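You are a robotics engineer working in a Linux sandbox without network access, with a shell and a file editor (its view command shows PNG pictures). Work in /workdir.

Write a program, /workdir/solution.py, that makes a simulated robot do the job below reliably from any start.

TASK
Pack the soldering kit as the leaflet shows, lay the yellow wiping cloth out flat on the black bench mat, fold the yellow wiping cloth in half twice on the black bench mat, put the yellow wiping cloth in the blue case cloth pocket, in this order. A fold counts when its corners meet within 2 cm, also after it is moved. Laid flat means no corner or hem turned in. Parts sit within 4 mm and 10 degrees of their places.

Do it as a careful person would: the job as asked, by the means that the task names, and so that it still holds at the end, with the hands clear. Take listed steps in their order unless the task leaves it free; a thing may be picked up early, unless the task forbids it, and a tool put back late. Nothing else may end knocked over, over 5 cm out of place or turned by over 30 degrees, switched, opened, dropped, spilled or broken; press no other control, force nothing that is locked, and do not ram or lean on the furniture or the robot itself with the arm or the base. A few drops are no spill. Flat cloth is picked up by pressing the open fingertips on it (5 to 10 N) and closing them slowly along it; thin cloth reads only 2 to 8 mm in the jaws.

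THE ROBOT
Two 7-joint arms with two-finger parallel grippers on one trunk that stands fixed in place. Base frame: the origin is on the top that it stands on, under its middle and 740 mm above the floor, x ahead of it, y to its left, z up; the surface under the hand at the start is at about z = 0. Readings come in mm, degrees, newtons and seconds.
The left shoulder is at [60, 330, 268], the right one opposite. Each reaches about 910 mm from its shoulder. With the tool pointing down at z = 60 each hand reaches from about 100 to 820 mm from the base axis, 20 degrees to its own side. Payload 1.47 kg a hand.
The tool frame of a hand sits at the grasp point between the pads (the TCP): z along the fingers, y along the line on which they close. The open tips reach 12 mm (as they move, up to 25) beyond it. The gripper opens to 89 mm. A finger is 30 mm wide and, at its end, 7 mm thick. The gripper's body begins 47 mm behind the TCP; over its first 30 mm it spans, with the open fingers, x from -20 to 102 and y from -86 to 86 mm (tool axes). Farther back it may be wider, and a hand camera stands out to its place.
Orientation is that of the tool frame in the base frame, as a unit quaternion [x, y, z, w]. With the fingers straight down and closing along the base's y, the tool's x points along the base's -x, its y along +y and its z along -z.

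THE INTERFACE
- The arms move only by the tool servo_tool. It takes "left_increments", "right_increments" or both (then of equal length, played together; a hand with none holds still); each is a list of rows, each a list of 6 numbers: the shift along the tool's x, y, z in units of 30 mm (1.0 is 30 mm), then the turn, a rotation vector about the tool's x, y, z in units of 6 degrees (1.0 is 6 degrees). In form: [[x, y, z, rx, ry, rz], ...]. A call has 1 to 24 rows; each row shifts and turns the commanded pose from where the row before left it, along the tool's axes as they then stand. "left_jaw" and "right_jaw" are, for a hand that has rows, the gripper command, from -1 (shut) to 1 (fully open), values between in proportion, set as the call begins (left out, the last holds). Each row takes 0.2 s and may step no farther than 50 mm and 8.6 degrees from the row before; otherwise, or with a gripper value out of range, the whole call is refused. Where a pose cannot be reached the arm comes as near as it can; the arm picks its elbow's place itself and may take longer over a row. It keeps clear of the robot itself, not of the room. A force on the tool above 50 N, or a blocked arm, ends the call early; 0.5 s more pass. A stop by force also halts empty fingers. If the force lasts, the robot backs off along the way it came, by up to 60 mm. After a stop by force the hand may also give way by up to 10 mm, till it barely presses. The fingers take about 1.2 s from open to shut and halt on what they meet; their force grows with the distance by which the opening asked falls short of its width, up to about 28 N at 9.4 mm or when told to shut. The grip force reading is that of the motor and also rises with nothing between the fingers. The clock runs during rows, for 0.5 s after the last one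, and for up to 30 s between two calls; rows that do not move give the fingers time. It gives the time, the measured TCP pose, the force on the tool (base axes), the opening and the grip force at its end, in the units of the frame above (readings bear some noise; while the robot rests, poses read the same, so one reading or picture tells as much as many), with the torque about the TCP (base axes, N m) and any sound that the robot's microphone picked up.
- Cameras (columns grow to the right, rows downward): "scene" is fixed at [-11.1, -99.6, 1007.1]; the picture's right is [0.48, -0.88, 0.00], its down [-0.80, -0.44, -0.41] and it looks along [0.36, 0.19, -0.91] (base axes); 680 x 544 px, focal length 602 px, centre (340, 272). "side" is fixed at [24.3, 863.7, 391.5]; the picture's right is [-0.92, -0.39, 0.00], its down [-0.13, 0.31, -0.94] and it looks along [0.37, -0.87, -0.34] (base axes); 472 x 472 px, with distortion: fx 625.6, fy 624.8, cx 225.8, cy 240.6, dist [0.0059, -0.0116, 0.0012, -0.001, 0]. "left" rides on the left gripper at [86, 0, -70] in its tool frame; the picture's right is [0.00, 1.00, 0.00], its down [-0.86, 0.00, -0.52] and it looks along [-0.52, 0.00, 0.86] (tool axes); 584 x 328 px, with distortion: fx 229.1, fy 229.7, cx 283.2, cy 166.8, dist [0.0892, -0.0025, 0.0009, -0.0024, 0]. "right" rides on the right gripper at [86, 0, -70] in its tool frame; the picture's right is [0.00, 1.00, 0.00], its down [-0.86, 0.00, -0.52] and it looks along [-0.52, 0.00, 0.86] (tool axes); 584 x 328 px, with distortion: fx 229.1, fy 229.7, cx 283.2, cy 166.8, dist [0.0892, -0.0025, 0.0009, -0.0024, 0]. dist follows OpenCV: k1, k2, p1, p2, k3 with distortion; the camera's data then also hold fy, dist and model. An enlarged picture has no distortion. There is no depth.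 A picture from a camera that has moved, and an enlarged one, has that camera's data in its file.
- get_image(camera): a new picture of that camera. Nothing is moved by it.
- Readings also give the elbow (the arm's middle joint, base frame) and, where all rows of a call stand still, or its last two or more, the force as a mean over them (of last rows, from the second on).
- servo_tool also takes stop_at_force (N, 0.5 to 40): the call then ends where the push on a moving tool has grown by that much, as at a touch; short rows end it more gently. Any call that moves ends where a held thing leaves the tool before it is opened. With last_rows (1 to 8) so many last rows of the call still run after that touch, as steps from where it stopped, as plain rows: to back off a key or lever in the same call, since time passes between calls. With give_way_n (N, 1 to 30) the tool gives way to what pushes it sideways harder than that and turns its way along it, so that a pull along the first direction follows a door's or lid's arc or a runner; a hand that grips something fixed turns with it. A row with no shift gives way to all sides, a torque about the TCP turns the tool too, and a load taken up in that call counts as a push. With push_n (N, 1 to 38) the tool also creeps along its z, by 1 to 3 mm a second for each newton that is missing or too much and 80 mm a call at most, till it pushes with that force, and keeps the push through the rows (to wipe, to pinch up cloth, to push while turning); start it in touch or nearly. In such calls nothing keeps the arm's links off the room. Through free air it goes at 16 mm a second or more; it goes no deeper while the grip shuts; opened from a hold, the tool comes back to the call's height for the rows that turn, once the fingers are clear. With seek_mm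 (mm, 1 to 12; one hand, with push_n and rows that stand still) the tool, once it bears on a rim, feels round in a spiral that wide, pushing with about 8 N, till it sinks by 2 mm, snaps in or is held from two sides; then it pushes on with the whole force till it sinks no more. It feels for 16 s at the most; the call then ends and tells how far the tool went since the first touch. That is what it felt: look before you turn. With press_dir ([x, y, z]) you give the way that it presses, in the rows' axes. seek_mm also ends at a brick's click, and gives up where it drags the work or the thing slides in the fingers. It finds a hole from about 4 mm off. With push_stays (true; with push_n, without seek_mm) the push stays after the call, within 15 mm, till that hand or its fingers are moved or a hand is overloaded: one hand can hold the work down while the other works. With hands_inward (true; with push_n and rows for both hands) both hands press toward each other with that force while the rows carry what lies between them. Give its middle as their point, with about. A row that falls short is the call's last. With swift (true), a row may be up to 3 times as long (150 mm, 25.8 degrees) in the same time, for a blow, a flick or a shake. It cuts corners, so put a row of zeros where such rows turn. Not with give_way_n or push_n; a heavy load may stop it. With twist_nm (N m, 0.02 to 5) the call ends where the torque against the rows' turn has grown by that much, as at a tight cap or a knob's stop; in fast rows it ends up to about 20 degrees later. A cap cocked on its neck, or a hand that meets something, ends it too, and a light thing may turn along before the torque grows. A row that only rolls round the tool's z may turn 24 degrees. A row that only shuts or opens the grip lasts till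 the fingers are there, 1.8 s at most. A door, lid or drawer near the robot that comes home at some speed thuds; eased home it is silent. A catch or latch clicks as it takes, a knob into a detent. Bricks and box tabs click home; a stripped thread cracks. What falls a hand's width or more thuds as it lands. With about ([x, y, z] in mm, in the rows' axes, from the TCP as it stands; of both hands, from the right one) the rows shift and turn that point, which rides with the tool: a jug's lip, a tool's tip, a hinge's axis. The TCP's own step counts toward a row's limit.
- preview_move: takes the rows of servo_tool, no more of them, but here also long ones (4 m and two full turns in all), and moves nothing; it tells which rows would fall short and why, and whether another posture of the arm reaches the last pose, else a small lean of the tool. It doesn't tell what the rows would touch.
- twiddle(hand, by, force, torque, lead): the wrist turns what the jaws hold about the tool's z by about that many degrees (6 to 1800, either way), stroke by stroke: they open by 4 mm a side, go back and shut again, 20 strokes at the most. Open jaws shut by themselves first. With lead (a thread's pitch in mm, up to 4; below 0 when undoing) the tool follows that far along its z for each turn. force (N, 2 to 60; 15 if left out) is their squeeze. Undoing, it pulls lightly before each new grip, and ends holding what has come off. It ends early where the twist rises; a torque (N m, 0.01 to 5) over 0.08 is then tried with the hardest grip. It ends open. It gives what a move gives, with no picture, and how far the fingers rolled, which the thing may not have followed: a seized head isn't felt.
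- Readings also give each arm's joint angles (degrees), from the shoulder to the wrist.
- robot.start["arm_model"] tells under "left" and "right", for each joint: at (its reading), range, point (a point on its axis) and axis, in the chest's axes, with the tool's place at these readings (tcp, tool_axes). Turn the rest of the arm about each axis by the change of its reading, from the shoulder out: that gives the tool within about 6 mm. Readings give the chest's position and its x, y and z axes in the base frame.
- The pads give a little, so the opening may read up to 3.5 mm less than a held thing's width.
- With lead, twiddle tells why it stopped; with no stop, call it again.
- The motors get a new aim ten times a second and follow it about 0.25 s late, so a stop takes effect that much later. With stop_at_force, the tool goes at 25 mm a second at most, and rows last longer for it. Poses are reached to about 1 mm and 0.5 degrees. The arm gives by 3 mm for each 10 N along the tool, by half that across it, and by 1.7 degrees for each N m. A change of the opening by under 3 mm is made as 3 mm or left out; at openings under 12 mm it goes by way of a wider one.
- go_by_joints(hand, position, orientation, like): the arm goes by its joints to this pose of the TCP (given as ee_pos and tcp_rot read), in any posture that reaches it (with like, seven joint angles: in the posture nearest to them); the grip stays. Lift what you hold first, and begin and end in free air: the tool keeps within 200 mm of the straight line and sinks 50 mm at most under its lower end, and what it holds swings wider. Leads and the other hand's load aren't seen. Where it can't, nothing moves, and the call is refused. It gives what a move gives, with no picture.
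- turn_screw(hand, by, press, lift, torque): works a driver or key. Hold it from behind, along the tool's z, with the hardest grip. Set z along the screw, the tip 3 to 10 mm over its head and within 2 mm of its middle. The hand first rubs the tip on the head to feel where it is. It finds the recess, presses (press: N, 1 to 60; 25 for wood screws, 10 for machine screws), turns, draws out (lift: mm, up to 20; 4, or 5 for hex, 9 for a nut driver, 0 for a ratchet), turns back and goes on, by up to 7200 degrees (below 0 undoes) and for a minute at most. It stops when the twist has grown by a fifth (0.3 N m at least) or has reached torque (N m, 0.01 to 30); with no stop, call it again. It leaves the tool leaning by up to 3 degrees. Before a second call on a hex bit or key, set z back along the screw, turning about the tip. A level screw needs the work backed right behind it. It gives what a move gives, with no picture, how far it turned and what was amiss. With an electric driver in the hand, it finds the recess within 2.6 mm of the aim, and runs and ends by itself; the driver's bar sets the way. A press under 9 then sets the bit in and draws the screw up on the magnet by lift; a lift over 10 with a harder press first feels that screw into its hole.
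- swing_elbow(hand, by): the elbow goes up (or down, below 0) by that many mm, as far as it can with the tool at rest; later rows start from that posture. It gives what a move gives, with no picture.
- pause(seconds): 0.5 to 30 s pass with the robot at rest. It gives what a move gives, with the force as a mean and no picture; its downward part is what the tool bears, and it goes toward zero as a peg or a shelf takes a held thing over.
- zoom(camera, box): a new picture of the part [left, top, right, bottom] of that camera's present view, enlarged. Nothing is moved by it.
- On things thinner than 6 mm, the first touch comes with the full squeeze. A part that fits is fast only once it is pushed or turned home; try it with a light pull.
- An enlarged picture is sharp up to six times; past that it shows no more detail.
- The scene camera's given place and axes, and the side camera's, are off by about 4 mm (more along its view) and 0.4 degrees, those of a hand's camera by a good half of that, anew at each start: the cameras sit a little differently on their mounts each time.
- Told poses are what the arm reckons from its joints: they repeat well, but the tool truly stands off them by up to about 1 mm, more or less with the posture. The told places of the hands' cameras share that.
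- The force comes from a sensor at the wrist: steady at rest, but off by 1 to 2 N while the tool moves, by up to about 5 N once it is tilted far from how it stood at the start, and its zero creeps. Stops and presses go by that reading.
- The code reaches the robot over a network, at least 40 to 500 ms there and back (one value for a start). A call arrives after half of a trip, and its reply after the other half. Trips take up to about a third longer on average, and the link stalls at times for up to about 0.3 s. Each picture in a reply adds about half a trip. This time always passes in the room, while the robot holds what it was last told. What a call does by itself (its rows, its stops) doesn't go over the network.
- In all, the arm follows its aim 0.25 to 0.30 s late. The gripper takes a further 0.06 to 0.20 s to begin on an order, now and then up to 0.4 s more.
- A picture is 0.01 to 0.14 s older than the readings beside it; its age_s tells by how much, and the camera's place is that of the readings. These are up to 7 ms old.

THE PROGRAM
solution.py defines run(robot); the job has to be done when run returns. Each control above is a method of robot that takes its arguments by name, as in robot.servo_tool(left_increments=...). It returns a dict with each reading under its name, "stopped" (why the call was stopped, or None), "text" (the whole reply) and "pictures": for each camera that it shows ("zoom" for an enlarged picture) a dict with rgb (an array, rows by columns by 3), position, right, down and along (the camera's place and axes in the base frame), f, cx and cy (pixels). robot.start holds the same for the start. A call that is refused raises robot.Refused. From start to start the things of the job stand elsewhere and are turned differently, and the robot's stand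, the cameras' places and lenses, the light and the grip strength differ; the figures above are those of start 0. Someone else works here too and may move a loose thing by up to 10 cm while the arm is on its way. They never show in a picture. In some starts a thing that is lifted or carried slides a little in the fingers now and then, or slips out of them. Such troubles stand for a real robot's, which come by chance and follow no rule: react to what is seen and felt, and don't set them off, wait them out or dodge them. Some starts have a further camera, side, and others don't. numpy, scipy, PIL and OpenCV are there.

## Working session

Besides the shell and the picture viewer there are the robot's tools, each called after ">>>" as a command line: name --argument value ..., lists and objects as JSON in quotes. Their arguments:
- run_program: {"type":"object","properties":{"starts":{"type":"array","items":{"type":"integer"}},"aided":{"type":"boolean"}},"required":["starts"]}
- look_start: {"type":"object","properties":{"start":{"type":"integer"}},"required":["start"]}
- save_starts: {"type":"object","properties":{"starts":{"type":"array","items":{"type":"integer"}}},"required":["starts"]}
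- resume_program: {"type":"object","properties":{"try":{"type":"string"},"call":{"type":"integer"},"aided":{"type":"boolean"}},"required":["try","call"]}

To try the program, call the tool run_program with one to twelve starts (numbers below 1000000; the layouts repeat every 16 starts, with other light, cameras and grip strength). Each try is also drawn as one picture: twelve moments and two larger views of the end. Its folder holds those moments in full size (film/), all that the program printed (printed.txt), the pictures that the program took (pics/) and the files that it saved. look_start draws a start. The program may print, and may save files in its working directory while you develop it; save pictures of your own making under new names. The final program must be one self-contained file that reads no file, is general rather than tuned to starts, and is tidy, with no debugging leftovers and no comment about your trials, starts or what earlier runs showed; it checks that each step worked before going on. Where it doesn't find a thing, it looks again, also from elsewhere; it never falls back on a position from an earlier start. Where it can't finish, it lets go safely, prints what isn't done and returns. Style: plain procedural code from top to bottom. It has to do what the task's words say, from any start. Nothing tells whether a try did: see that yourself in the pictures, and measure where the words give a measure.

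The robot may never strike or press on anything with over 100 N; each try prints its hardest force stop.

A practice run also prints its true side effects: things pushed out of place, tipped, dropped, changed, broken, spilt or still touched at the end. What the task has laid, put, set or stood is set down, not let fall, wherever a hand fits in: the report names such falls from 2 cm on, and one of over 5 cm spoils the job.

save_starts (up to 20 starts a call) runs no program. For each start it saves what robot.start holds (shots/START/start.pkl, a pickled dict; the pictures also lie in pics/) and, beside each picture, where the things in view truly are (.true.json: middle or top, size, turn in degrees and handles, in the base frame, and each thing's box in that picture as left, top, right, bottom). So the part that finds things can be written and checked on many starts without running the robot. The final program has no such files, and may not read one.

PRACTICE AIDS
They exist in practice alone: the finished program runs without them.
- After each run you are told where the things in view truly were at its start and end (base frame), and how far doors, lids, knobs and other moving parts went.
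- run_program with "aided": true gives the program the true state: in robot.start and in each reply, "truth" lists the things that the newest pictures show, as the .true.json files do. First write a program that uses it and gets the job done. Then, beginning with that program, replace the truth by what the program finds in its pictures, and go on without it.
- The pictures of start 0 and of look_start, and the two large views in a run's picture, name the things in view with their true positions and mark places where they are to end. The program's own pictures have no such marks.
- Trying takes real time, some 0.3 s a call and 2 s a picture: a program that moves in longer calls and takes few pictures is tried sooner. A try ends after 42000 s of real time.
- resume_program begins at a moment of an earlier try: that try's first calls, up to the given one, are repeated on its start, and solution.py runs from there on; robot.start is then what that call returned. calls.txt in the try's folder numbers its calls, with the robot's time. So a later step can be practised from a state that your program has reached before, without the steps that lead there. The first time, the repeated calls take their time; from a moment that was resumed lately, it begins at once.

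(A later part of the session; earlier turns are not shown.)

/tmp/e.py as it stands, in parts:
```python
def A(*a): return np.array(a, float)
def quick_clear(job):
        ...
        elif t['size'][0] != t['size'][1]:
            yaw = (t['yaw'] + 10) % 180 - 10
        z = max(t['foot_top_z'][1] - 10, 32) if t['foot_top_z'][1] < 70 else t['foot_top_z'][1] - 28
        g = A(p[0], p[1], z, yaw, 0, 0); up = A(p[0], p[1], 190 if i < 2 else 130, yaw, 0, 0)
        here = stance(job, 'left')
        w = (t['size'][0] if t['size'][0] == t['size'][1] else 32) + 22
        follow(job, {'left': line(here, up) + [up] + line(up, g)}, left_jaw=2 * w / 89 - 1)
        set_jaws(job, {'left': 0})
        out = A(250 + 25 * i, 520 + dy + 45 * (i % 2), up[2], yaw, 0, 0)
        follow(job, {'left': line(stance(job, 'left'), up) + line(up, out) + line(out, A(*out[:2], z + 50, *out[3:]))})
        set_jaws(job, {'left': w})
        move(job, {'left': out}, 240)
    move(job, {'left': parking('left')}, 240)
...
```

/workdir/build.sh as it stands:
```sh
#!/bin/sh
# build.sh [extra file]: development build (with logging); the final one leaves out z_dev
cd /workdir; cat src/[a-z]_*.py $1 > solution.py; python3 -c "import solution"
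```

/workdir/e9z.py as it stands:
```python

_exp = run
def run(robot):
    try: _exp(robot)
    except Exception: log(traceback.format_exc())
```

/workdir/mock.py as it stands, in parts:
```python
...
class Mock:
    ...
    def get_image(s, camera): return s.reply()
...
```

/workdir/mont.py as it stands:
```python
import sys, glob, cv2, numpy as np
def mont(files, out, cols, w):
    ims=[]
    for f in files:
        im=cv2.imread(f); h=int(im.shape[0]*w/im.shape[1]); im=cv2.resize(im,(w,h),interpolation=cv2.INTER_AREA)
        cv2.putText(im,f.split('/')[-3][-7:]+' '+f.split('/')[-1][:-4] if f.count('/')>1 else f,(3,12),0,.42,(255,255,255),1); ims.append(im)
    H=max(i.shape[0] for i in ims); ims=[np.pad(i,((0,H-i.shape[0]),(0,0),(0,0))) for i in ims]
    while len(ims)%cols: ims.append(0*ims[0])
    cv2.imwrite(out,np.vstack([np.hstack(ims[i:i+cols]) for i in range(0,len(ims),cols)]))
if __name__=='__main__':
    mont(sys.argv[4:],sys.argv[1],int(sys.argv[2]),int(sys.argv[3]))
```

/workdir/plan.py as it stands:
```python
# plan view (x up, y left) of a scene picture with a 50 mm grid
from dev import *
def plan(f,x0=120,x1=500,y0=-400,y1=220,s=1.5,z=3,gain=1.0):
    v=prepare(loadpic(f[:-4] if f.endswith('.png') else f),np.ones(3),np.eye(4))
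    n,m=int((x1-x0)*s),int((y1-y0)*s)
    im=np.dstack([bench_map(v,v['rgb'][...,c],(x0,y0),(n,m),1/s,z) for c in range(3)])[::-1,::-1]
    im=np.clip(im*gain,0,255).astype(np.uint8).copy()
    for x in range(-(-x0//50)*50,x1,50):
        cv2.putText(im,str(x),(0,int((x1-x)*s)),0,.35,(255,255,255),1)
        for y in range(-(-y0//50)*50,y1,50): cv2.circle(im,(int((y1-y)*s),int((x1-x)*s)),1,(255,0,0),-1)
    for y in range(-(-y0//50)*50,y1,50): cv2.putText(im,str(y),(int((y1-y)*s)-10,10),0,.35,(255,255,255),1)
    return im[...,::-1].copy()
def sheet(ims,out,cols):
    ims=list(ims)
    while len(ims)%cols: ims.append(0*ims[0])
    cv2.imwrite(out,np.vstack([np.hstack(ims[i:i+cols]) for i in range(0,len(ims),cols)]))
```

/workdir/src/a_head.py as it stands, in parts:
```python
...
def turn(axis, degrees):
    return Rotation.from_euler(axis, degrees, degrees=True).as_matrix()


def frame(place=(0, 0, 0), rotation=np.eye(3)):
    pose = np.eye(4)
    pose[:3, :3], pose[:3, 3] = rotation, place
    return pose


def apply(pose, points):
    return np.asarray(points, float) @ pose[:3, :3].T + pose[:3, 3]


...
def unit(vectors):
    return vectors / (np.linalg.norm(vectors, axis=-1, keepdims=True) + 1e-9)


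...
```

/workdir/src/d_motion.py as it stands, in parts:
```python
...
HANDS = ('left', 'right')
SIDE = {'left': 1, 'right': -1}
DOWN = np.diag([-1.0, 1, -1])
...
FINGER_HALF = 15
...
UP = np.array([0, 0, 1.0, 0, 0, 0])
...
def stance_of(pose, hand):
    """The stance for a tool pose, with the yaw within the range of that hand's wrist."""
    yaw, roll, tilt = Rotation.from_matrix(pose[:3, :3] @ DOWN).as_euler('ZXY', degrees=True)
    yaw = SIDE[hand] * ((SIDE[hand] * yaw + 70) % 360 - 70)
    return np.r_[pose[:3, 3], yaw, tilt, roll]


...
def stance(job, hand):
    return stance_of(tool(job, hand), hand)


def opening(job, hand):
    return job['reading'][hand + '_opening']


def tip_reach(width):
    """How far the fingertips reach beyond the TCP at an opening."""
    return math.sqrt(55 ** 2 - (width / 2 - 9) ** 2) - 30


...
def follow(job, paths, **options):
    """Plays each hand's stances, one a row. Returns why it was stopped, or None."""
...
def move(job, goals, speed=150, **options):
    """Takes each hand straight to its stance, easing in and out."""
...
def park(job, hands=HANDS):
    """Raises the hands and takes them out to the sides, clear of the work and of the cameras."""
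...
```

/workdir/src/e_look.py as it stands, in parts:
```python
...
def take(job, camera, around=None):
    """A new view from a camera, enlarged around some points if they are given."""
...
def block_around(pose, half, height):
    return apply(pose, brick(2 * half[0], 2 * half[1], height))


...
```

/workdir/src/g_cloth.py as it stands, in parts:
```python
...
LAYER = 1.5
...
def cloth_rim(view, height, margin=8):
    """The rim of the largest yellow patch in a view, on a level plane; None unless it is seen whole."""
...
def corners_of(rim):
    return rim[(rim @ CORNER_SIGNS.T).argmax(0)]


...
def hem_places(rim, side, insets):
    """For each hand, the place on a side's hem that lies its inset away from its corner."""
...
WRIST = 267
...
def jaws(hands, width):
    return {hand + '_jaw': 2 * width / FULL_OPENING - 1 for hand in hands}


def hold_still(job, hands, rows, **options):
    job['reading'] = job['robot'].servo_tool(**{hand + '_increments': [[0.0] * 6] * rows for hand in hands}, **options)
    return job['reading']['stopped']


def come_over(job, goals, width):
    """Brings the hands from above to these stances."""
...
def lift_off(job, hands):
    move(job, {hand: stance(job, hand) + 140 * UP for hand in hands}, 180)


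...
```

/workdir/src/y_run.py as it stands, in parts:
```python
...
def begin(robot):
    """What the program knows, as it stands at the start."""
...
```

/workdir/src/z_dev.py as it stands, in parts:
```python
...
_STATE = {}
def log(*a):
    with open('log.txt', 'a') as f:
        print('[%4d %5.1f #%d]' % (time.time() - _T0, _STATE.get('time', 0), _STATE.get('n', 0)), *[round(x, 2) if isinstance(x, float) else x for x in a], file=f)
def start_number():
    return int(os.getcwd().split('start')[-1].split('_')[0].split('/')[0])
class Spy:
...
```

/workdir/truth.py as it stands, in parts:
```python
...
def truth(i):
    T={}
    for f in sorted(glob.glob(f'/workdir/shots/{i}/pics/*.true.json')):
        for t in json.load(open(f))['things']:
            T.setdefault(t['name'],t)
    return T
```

View /workdir/v/m.png

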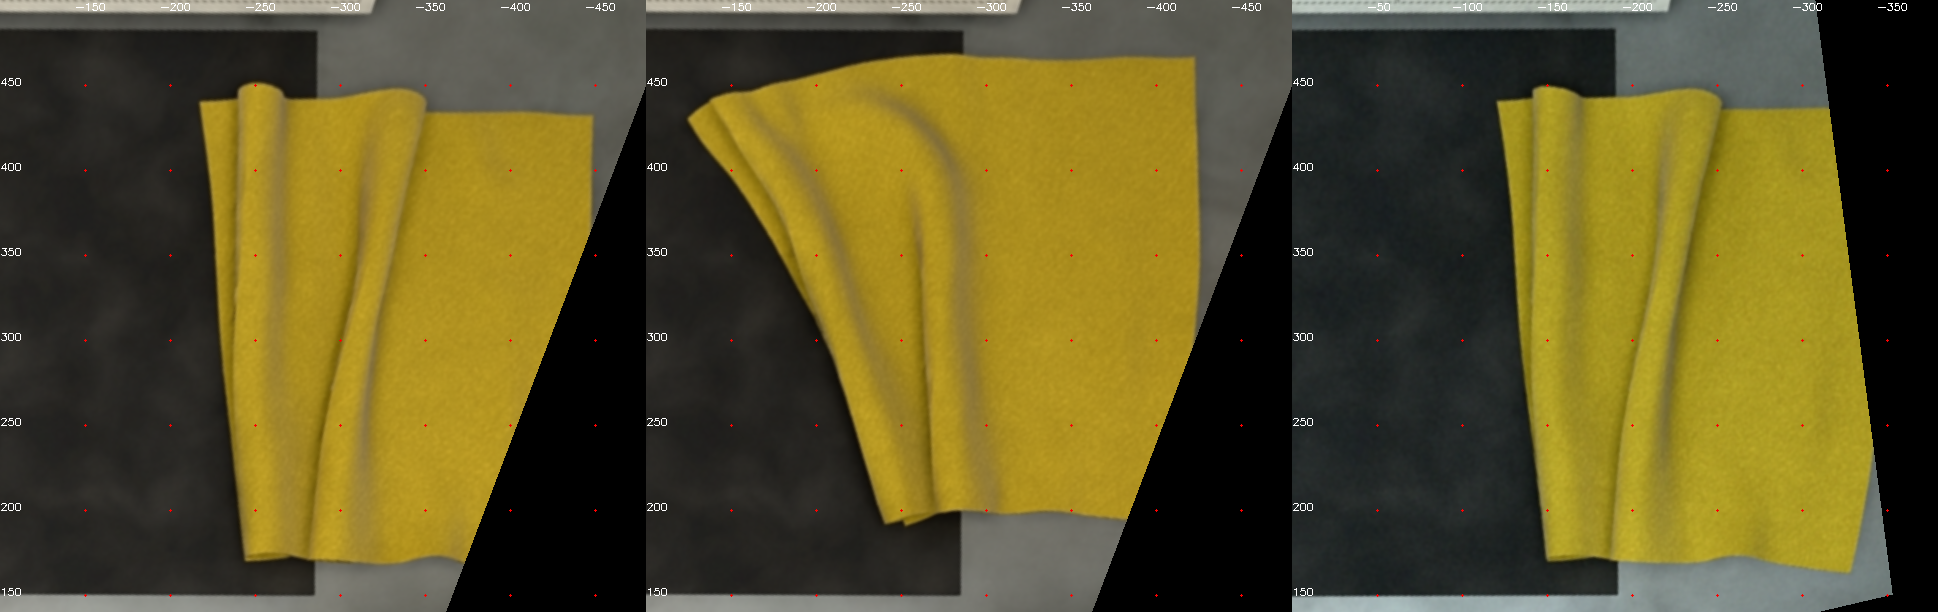

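```bash
cd /workdir
cat > e12.py <<'E'
def tips(hand, place, height, yaw, width=0, lean=(0, 0)):
    rotation = Rotation.from_rotvec([-lean[1], lean[0], 0], degrees=True).as_matrix() @ turn('z', yaw) @ DOWN
    above = FINGER_HALF * abs(rotation[2, 0]) + (width / 2 + 7) * abs(rotation[2, 1])
    return stance_of(frame(np.r_[place, height + above] - rotation[:, 2] * tip_reach(width), rotation), hand)
def ahead(hand, place):
    x, y = place[0] - 60, place[1] - 330 * SIDE[hand]
    return (math.degrees(math.asin(np.clip((math.sqrt(max(0, 250 ** 2 - y * y)) - x) / WRIST, 0, .7))), 0)
def sweep(job, ways, counts, **k):
    first = {h: stance(job, h) for h in ways[0]}
    ways = [first] + ways
    counts = [max(n, math.ceil(max(max(np.linalg.norm((b[h] - a[h])[:3]) / 45, np.abs(b[h] - a[h])[3:].sum() / 7.5) for h in first))) for a, b, n in zip(ways, ways[1:], counts)]
    s = follow(job, {h: np.vstack([np.linspace(a[h], b[h], n + 1)[1:] for a, b, n in zip(ways, ways[1:], counts)]) for h in first}, **k)
    off = {h: stance(job, h) - ways[-1][h] for h in first}
    if s or max(np.abs(o).max() for o in off.values()) > 4: log('OFF', s, off)
def drag1(job, hand, a, b, yaw, W=20):
    come_over(job, {hand: tips(hand, a, 8, yaw, W)}, W)
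    hold_still(job, [hand], 4, push_n=5)
    s = follow(job, {hand: stance(job, hand) + np.outer(np.arange(1, 11) / 10, np.r_[b - a, 0, 0, 0, 0])}, push_n=5)
    if s: log('drag', s)
    lift_off(job, [hand])
def pinch2(job, places, inward, yaws, layers, width, out=3):
    slant = -inward * math.degrees(math.atan((LAYER * layers - .4) / (width + 7)))
    come_over(job, {hand: tips(hand, place + (width / 2 - out) * inward, 4 + 2 * layers, yaws[hand], width, slant) for hand, place in places.items()}, width)
    stopped = hold_still(job, places, 3, push_n=8)
    steps = np.outer([1, 2, 3], np.r_[inward * (width / 2 - 3) / 3, 0, 0, 0, 0])
    stopped = follow(job, {hand: stance(job, hand) + steps for hand in places}, push_n=8, **jaws(places, 0)) or stopped
    return finish_pinch(job, places, width, stopped)
def finish_pinch(job, places, width, stopped):
    weak = [hand for hand in places if job['reading'][hand + '_grasp_force'] < 12]
    if weak:
        hold_still(job, weak, 1, **jaws(weak, max(opening(job, hand) for hand in weak) + 4))
        hold_still(job, weak, 1, **jaws(weak, 0))
    at = [stance(job, hand)[:2] for hand in places]
    move(job, {hand: stance(job, hand) + 14 * UP for hand in places}, 60)
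    log('  pinched', width, bool(stopped), len(weak), [(opening(job, hand), job['reading'][hand + '_grasp_force']) for hand in places], at)
    return [hand for hand in places if opening(job, hand) < 1.2]
def pinch_flat(job, places, yaws, width):
    come_over(job, {hand: tips(hand, place, 7, yaws[hand], width) for hand, place in places.items()}, width)
    stopped = hold_still(job, places, 3, push_n=7)
    stopped = hold_still(job, places, 3, push_n=7, **jaws(places, 0)) or stopped
    return finish_pinch(job, places, width, stopped)
def tr(job, camera, label=None):
    r = job['robot'].get_image(camera=camera) if camera else _STATE['last']
    for t in r.get('truth') or []:
        if t['name'] == 'yellow wiping cloth':
            c = np.array(t['own_corners'])
            d = np.linalg.norm(c[:, None] - c, axis=2).astype(int)
            if label: log(label, c.astype(int).tolist(), 'top', t['top_z'], 'open', t['lies_open'], 'd', [int(d[i, j]) for i, j in ((0, 3), (1, 2), (0, 1), (2, 3), (0, 2), (1, 3))])
            return c
    log(label, 'no truth')
def look(job, label, base='mat'):
    park(job)
    rim = cloth_rim(take(job, 'scene', block_around(job[base], (200, 230), 30)), 5)
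    if rim is None: rim = cloth_rim(take(job, 'scene'), 5, -9)
    tr(job, None, label)
    return rim
INWARD = {'left': 90, 'right': -90}
def lay(job, rim, W, flip, drop):
    m = job['mat'][:3, 3]
    places = hem_places(rim, 'far', dict(left=17, right=17))
    half = np.linalg.norm(places['left'] - places['right']) / 2 - 1
    if half < 123: return False
    if pinch2(job, places, A(-1, 0), INWARD, 1, W): return False
    y0 = (places['left'][1] + places['right'][1]) / 2
    H = 277 - (W - 4)
    def both(x, z, y=m[1], width=0):
        P = {h: A(x, y + SIDE[h] * half) for h in HANDS}
        return {h: tips(h, P[h], z, INWARD[h], width, ahead(h, P[h])) for h in HANDS}
    if flip:
        X0 = m[0] + 152; x = X0 - H - 6
        sweep(job, [both(390, 110, y0), both(410, H + 35, (y0 + m[1]) / 2), both(X0 - 10, H + 35), both(X0, H + 25), both(X0, H + 20)], (4, 7, 5, 2, 2))
        sweep(job, [both(X0 - 6, H - 3), both(X0 - H + 50, 48), both(x, 13)], (2, 12, 5))
        sweep(job, [both(x - 22, drop, width=48)] * 2, (3, 1), **jaws(HANDS, 48))
    else:
        X0 = m[0] - 150; x = m[0] + 137 - (W - 4)
        sweep(job, [both(390, 110, y0), both(310, H + 35, y0), both(280, H + 35), both(X0, H + 25), both(X0, H + 20)], (4, 7, 6, 5, 2))
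        sweep(job, [both(X0 + 10, H - 3), both(x - 55, 50), both(x, drop)], (2, 12, 5))
        tr(job, 'left', '  held %d' % x)
        sweep(job, [both(x + 10, drop, width=60)] * 2, (3, 1), **jaws(HANDS, 60))
    lift_off(job, HANDS)
    return True
def fold1(job, rim, W, flip):
    c = corners_of(rim); m = job['mat'][:3, 3]
    places = {}
    for h, (n, f) in dict(left=(0, 3), right=(1, 2)).items():
        mid = (c[n] + c[f]) / 2 - [3 * flip, 0]
        near = rim[np.abs(rim[:, 0] - mid[0]) < 15]
        places[h] = A(mid[0], SIDE[h] * ((SIDE[h] * near[:, 1]).max() - 19))
    across = places['left'] - places['right']
    skew = -math.degrees(math.atan2(across[0], across[1]))
    if pinch_flat(job, places, {h: INWARD[h] + skew for h in HANDS}, W): return False
    half = np.linalg.norm(across) / 2 - 1
    H = 138 - W / 2
    def both(x, z, width=0): return {h: tips(h, A(x, m[1] + SIDE[h] * half), z, INWARD[h], width) for h in HANDS}
    x0 = (places['left'][0] + places['right'][0]) / 2
    sweep(job, [both(x0, H + 25), both(445, H + 25), both(445, H + 20)], (8, 6, 2))
    tr(job, 'left', '  hanging')
    sweep(job, [both(432, H - 3), both(345, 35), both(305, 12)], (2, 8, 4))
    sweep(job, [both(290, 11, 44)] * 2, (3, 1), **jaws(HANDS, 44))
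    lift_off(job, HANDS)
    return True
def side_middle(rim, outward):
    c = corners_of(rim); i, j = {1: (0, 3), -1: (1, 2)}[outward]
    x = (c[i, 0] + c[j, 0]) / 2
    near = rim[np.abs(rim[:, 0] - x) < 15]
    return A(x, outward * (outward * near[:, 1]).max()), unit(c[j] - c[i])
def fold2(job, rim, W, push):
    (a, ea), (b, eb) = side_middle(rim, -1), side_middle(rim, 1)
    way = unit(b - a); span = np.linalg.norm(b - a)
    ya, yb = [math.degrees(math.atan2(e[1], e[0])) for e in (ea, eb)]
    log('  fold2', a, b, ya, yb)
    if pinch2(job, {'right': a}, way, {'right': ya}, 2, W, 4): return False
    G = W - 6
    start, end = a + G * way, b - (G + 2) * way
    follow(job, {'right': [tips('right', start + (1 - math.cos(p)) / 2 * (end - start), 17 + 85 * math.sin(p) ** 1.3, ya + (yb - ya) * p / math.pi) for p in np.linspace(0, np.pi - 1e-6, 21)[1:]]})
    tr(job, 'right', '  held %d' % end[1])
    sweep(job, [{'right': tips('right', end + s * way, 14, yb, 56)} for s in (26, 26, 26 + push)], (3, 1, 2), **jaws(['right'], 56))
    lift_off(job, ['right'])
    return True
def carry(job, rim, W, flip):
    (a, ea), (b, eb) = side_middle(rim, -1), side_middle(rim, 1)
    L = b[1] - a[1]; ya = math.degrees(math.atan2(ea[1], ea[0]))
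    log('  carry', a, b, ya)
    if pinch2(job, {'left': a}, A(0, 1), {'left': ya}, 4, W, 5): return False
    G = W - 8; H = L - G
    P = apply(job['case'], (86, 0, 0))
    def at(x, y, z, width=0): return {'left': tips('left', A(x, y), z, 0, width)}
    s = 1 if flip else -1
    sweep(job, [at(a[0], a[1] + G + .3 * H, .7 * H), at(a[0], a[1] + G + .6 * H, H + 30), at(P[0], a[1] + G + .6 * H, H + 75), at(P[0], P[1] - s * 80, H + 75), at(P[0], P[1] - s * 80, H + 25)], (6, 4, 4, 10, 4))
    tr(job, 'scene', '  hanging %.1f' % opening(job, 'left'))
    end = P[1] + s * (H - 84 + 4)
    sweep(job, [at(P[0], P[1] - s * 70, H), at(P[0], end - s * 40, 45), at(P[0], end, 20)], (3, 8, 4))
    sweep(job, [at(P[0], end + s * 10, 20, 44)] * 2, (3, 1), **jaws(['left'], 44))
    lift_off(job, ['left'])
    return True
def run(robot):
    n = start_number(); k = n // 16 % 4; j = {0: 0, 12: 1, 15: 2}[n % 16]
    flip = (k + j) % 2
    job = begin(Spy(robot))
    quick_clear(job)
    rim = look(job, 'start')
    for _ in range(3):
        c = corners_of(rim)
        lack = 335 - np.linalg.norm(c[2] - c[3])
        if lack < 12: break
        a = hem_places(rim, 'left', dict(left=21, right=21))['left']
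        if k % 2: drag1(job, 'right', a - [0, 5], a + [-15, lack + 15], 0, 0)
        else: drag1(job, 'right', a + [0, 2], a + [-15, lack + 22], -90, 20)
        rim = look(job, 'dragged %d' % (k % 2))
    drop = (7.5, 11, 15)[j] if flip else (9, 16, 26)[j]
    if not lay(job, rim, 30, flip, drop): return look(job, 'FAILED')
    rim = look(job, 'LAID flip %d drop %d' % (flip, drop))
    if k == 2:
        c = corners_of(rim); i, s = (1, 1) if flip else (2, -1)
        drag1(job, 'right', c[i] + [s * 24, 17], c[i] + [s * 22, 17], -90, 30) if not flip else None
        if flip:
            p = c[i] + [9, 16]
            come_over(job, {'right': tips('right', p, 12, -90, 0, ahead('right', p))}, 0)
            hold_still(job, ['right'], 6, push_n=10); lift_off(job, ['right'])
        rim = look(job, 'IRONED')
    W = (30, 34, 38)[(j + k) % 3]
    if not fold1(job, rim, W, flip): return look(job, 'FAILED')
    rim = look(job, 'FOLD1 W %d' % W)
    W = (32, 38, 44)[(j + 2 * k) % 3]
    if not fold2(job, rim, W, 12 * (k % 2)): return look(job, 'FAILED')
    rim = look(job, 'FOLD2 W %d push %d' % (W, k % 2))
    W = (44, 52, 60)[j]
    if not carry(job, rim, W, k // 2 == 0): return look(job, 'FAILED')
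    look(job, 'CARRIED W %d flip %d' % (W, k // 2 == 0), 'case')
E
cat qc.py e12.py e9z.py > /tmp/e.py; ./build.sh /tmp/e.py; python3 mock.py 0 12 31 44; cat /tmp/mock/x_start12/log.txt | cut -c1-200 | tail -20; cat runs/031_start0/log.txt | cut -c1-200 | head; cat runs/031_start28/log.txt | cut -c1-200 | head -12
```

```text
0 ok, sim 145
12 ok, sim 147
31 ok, sim 147
44 ok, sim 147
[   0   2.7 #4] calibrate scene 0.91 [-0.4  2.  -0.3]
[   3  93.9 #50]   rewinding right [80.5, -32.2, -47.3, 122.0, -23.4, 81.8, -138.5]
[   3  93.9 #52] start [[175, -148, 3], [168, -327, 1], [441, -354, 1], [446, -119, 4]] top 31.0 open 0.64 d [272, 274, 179, 235, 336, 347]
[   3 111.7 #62]   rewinding right [80.5, -32.2, -47.3, 122.0, -23.4, 81.8, -138.5]
[   3 111.7 #64] dragged 0 [[175, -148, 3], [168, -327, 1], [441, -354, 1], [446, -119, 4]] top 31.0 open 0.64 d [272, 274, 179, 235, 336, 347]
[   3 129.5 #74]   rewinding right [80.5, -32.2, -47.3, 122.0, -23.4, 81.8, -138.5]
[   3 129.5 #76] dragged 0 [[175, -148, 3], [168, -327, 1], [441, -354, 1], [446, -119, 4]] top 31.0 open 0.64 d [272, 274, 179, 235, 336, 347]
[   3 147.3 #86]   rewinding right [80.5, -32.2, -47.3, 122.0, -23.4, 81.8, -138.5]
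[   3 147.3 #88] dragged 0 [[175, -148, 3], [168, -327, 1], [441, -354, 1], [446, -119, 4]] top 31.0 open 0.64 d [272, 274, 179, 235, 336, 347]
[   3 147.3 #88]   rewinding right [80.5, -32.2, -47.3, 122.0, -23.4, 81.8, -138.5]
[   3 147.3 #90] FAILED [[175, -148, 3], [168, -327, 1], [441, -354, 1], [446, -119, 4]] top 31.0 open 0.64 d [272, 274, 179, 235, 336, 347]
[  16   3.2 #4] calibrate scene 0.95 [ 2.3 -1.4  1.7]
[ 367 133.0 #52] cloth [[176, -146], [168, -324], [438, -352], [448, -120]] area 0.626
[ 489 149.1 #58] drag None
[ 533 158.7 #64] cloth [[198, -140], [200, -312], [472, -326], [450, -38]] area 0.689
[ 632 174.5 #71]   pinched 44 False 0 [(2.4, 28.4), (8.3, 26.7)]
[ 793 189.2 #78] RESULT W 44 inset 17 stay held [(228, 0), (228, 0)] open [(228, 0), (228, 0)] end [(228, 0), (228, 0)] far [[-474, 0], [-474, 0]] 0 0
[ 818 200.7 #84] cloth [[230, 156], [208, -148], [440, -144], [456, 166]] area 0.765
[ 929 218.8 #93]   pinched 44 False 1 [(2.4, 28.1), (2.4, 20.1)]
[1067 235.6 #101] RESULT W 44 inset 17 low held [(228, 0), (228, 0)] open [(228, 0), (228, 0)] end [(228, 0), (228, 0)] far [[-474, 0], [-474, 0]] 0 0
[1089 247.2 #106]   rewinding left [74.8, -80.5, -40.5, 105.7, -60.7, 132.5, -133.4]
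[  12   3.0 #4] calibrate scene 0.99 [-6.2 -1.4  2.8]
[ 348 125.4 #52] cloth [[172, -146], [170, -326], [440, -352], [448, -120]] area 0.626
[ 471 139.8 #58] drag None
[ 519 149.1 #64] cloth [[194, -140], [202, -314], [474, -326], [442, -32]] area 0.688
[ 537 156.0 #66]   OFF 150 None {'left': array([ 3.5,  2.4,  1.4,  0.3,  1.1, -0. ]), 'right': array([ 1.1, -4.4, -1.1, -0.5,  1. , -0.3])}
[ 542 157.8 #67]   OFF 25 None {'left': array([ 0.9,  4.4,  0.2,  0.3,  1.1, -0.2]), 'right': array([-0.7, -3.7,  0.1, -0.4, -0.1,  0.1])}
[ 551 158.9 #68]   OFF 0 None {'left': array([ 1.8,  3.2,  1.2,  0.3,  0.7, -0.2]), 'right': array([-0.1, -4.7, -0.4, -0.3,  0.3,  0. ])}
[ 608 162.9 #71]   pinched 36 False 0 [(2.1, 27.7), (2.4, 28.0)]
[ 675 167.7 #72] OFF None {'left': array([ 3.5, -3.3,  7.6, -0.6,  1.8, -0.7]), 'right': array([ 6.6, -1.7, -6.1, -1.9,  2.6, -1. ])}
[ 746 172.5 #73] OFF None {'left': array([-7.7,  3. ,  4.8,  2. , -4.4,  0.8]), 'right': array([ -3.9, -12.4,  -2.6,   2.3,  -4.6,   0.9])}
[ 787 178.3 #79] RESULT W 36 inset 45 low held [(220, 0), (220, 0)] open [(220, 0), (220, 0)] end [(220, 0), (220, 0)] far [[-474, 0], [-474, 0]] 0 0
[ 811 190.1 #86] cloth [[198, 150], [190, -160], [468, -140], [474, 130]] area 0.870
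```

```bash
cd /workdir && for s in 0 28 12 16; do python3 - $s <<'E'
import sys,ast
L=open('runs/031_start%s/truth.txt'%sys.argv[1]).readlines()
print(sys.argv[1],len(L),[(l.split()[0],len(ast.literal_eval(l.split(' ',1)[1])),'cloth' in l) for l in L[:8]])
print([t[0] for t in ast.literal_eval(L[3].split(' ',1)[1])])
E
done
```

```text
0 37 [('1', 16, True), ('2', 16, True), ('3', 16, True), ('4', 16, True), ('5', 16, True), ('6', 16, True), ('7', 16, True), ('8', 16, True)]
['orange gas can', 'heat gel bottle', 'red fitting brush', 'blue fitting brush', 'small flux tin', 'green solder reel', 'red tape spool', 'brown abrasive block', 'small olive box', 'yellow wiping cloth', 'black bench mat', 'blue case cloth pocket', 'manifold leaflet', 'new cartridge', 'blue pipe tail', 'yellow pipe tail']
28 37 [('1', 16, True), ('2', 16, True), ('3', 16, True), ('4', 16, True), ('5', 16, True), ('6', 16, True), ('7', 16, True), ('8', 16, True)]
['orange gas can', 'heat gel bottle', 'red fitting brush', 'blue fitting brush', 'small flux tin', 'green solder reel', 'red tape spool', 'brown abrasive block', 'small olive box', 'yellow wiping cloth', 'black bench mat', 'blue case cloth pocket', 'manifold leaflet', 'new cartridge', 'push-fit stop end', 'blue pipe tail']
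12 192 [('1', 16, True), ('2', 16, True), ('3', 16, True), ('4', 16, True), ('5', 16, True), ('6', 16, True), ('7', 16, True), ('8', 16, True)]
['orange gas can', 'heat gel bottle', 'red fitting brush', 'blue fitting brush', 'small flux tin', 'green solder reel', 'red tape spool', 'brown abrasive block', 'small olive box', 'yellow wiping cloth', 'black bench mat', 'blue case cloth pocket', 'manifold leaflet', 'push-fit stop end', 'blue pipe tail', 'pressure reducer leaflet']
16 72 [('1', 16, True), ('2', 16, True), ('3', 16, True), ('4', 16, True), ('5', 16, True), ('6', 16, True), ('7', 16, True), ('8', 16, True)]
['orange gas can', 'heat gel bottle', 'red fitting brush', 'blue fitting brush', 'small flux tin', 'green solder reel', 'red tape spool', 'brown abrasive block', 'small olive box', 'yellow wiping cloth', 'black bench mat', 'blue case cloth pocket', 'manifold leaflet', 'blue pipe tail', 'yellow pipe tail', 'pressure reducer leaflet']
```

```bash
cd /workdir && for s in 0 28 63; do tail -1 runs/031_start$s/truth.txt | cut -c1-5; done; grep -E "^#(37|38) " runs/031_start0/spy.txt | cut -c1-120; grep -E "^#(37|38) " runs/031_start0/spy.txt | sed 's/.*chest axes//' | cut -c1-400; cat runs/031_start0/printed.txt | tail -5 | cut -c1-400; ls runs/031_start0
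```

```text
37 [(
42 [(
48 [(
#37 servo_tool real 15.2 sim 96.7 {'left_increments': 17} time: 96.7 | left_ee_pos: [399.8, 520.1, 81.1] | left_tcp_rot:
#38 servo_tool real 5.4 sim 98.5 {'left_increments': 1, 'left_jaw': 0.3932584269662922} time: 98.5 | left_ee_pos: [399.8
: [[1.0, 0.0001, 0.0], [-0.0001, 1.0, 0.0], [0.0, 0.0, 1.0]]
: [[1.0, 0.0, 0.0], [0.0, 1.0, 0.0], [0.0, 0.0, 1.0]]
calls.txt
film
film.png
log.txt
pics
printed.txt
solution.py
spy.txt
truth.txt
```

```bash
cd /workdir && python3 mont.py v/m.png 2 600 $(ls runs/031_start0/pics/*_scene.png | sed -n 4p) $(ls runs/031_start28/pics/*_scene.png | tail -1) ; ls runs/031_start0/pics/*_scene.png runs/031_start28/pics/*_scene.png
```

```text
runs/031_start0/pics/000_scene.png
runs/031_start0/pics/002_scene.png
runs/031_start0/pics/003_scene.png
runs/031_start0/pics/070_scene.png
runs/031_start0/pics/084_scene.png
runs/031_start28/pics/000_scene.png
runs/031_start28/pics/002_scene.png
runs/031_start28/pics/003_scene.png
runs/031_start28/pics/070_scene.png
runs/031_start28/pics/085_scene.png
```

View /workdir/v/m.png

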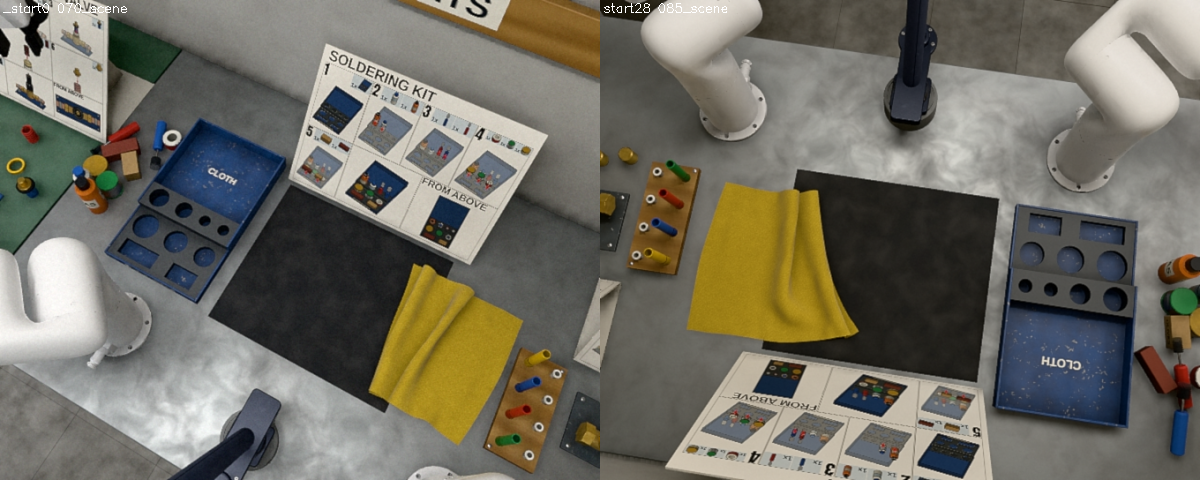

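```bash
cd /workdir && sed -i 's/out = A(250 + 25 \* i, 520 + dy + 45 \* (i % 2)/out = A(235 + 31 * i, 505 + dy + 62 * (i % 2)/; s/z + 50, \*out/z + 30, *out/' qc.py && cat > dry.py <<'E'
def rect(x0,x1,y0,y1):
    return np.vstack([np.linspace(a,b,100) for a,b in (((x0,y0),(x0,y1)),((x0,y1),(x1,y1)),((x1,y1),(x1,y0)),((x1,y0),(x0,y0)))])
def run(robot):
    job = begin(Spy(robot)); park(job)
    for dy in (0,-100):
        job['mat']=frame((322,dy,0)); job['case']=frame((345,330+dy,0))
        for flip in (0,1):
            log(lay(job,rect(170,440,dy-350,dy-15),30,flip,9)); park(job)
            log(fold1(job,rect(185,460,dy-168,dy+168),30,flip)); park(job)
            log(fold2(job,rect(290,430,dy-168,dy+168),38,12)); park(job)
            log(carry(job,rect(290,430,dy,dy+168),52,flip)); park(job)
E
cat qc.py e12.py dry.py e9z.py > /tmp/e.py; ./build.sh /tmp/e.py; python3 mock.py 0; grep -c True /tmp/mock/x_start0/log.txt; grep -A8 -e Trace -e OFF /tmp/mock/x_start0/log.txt | head -30
cat qc.py e12.py e9z.py > /tmp/e.py; ./build.sh /tmp/e.py
```

```text
0 ok, sim 460
16
```

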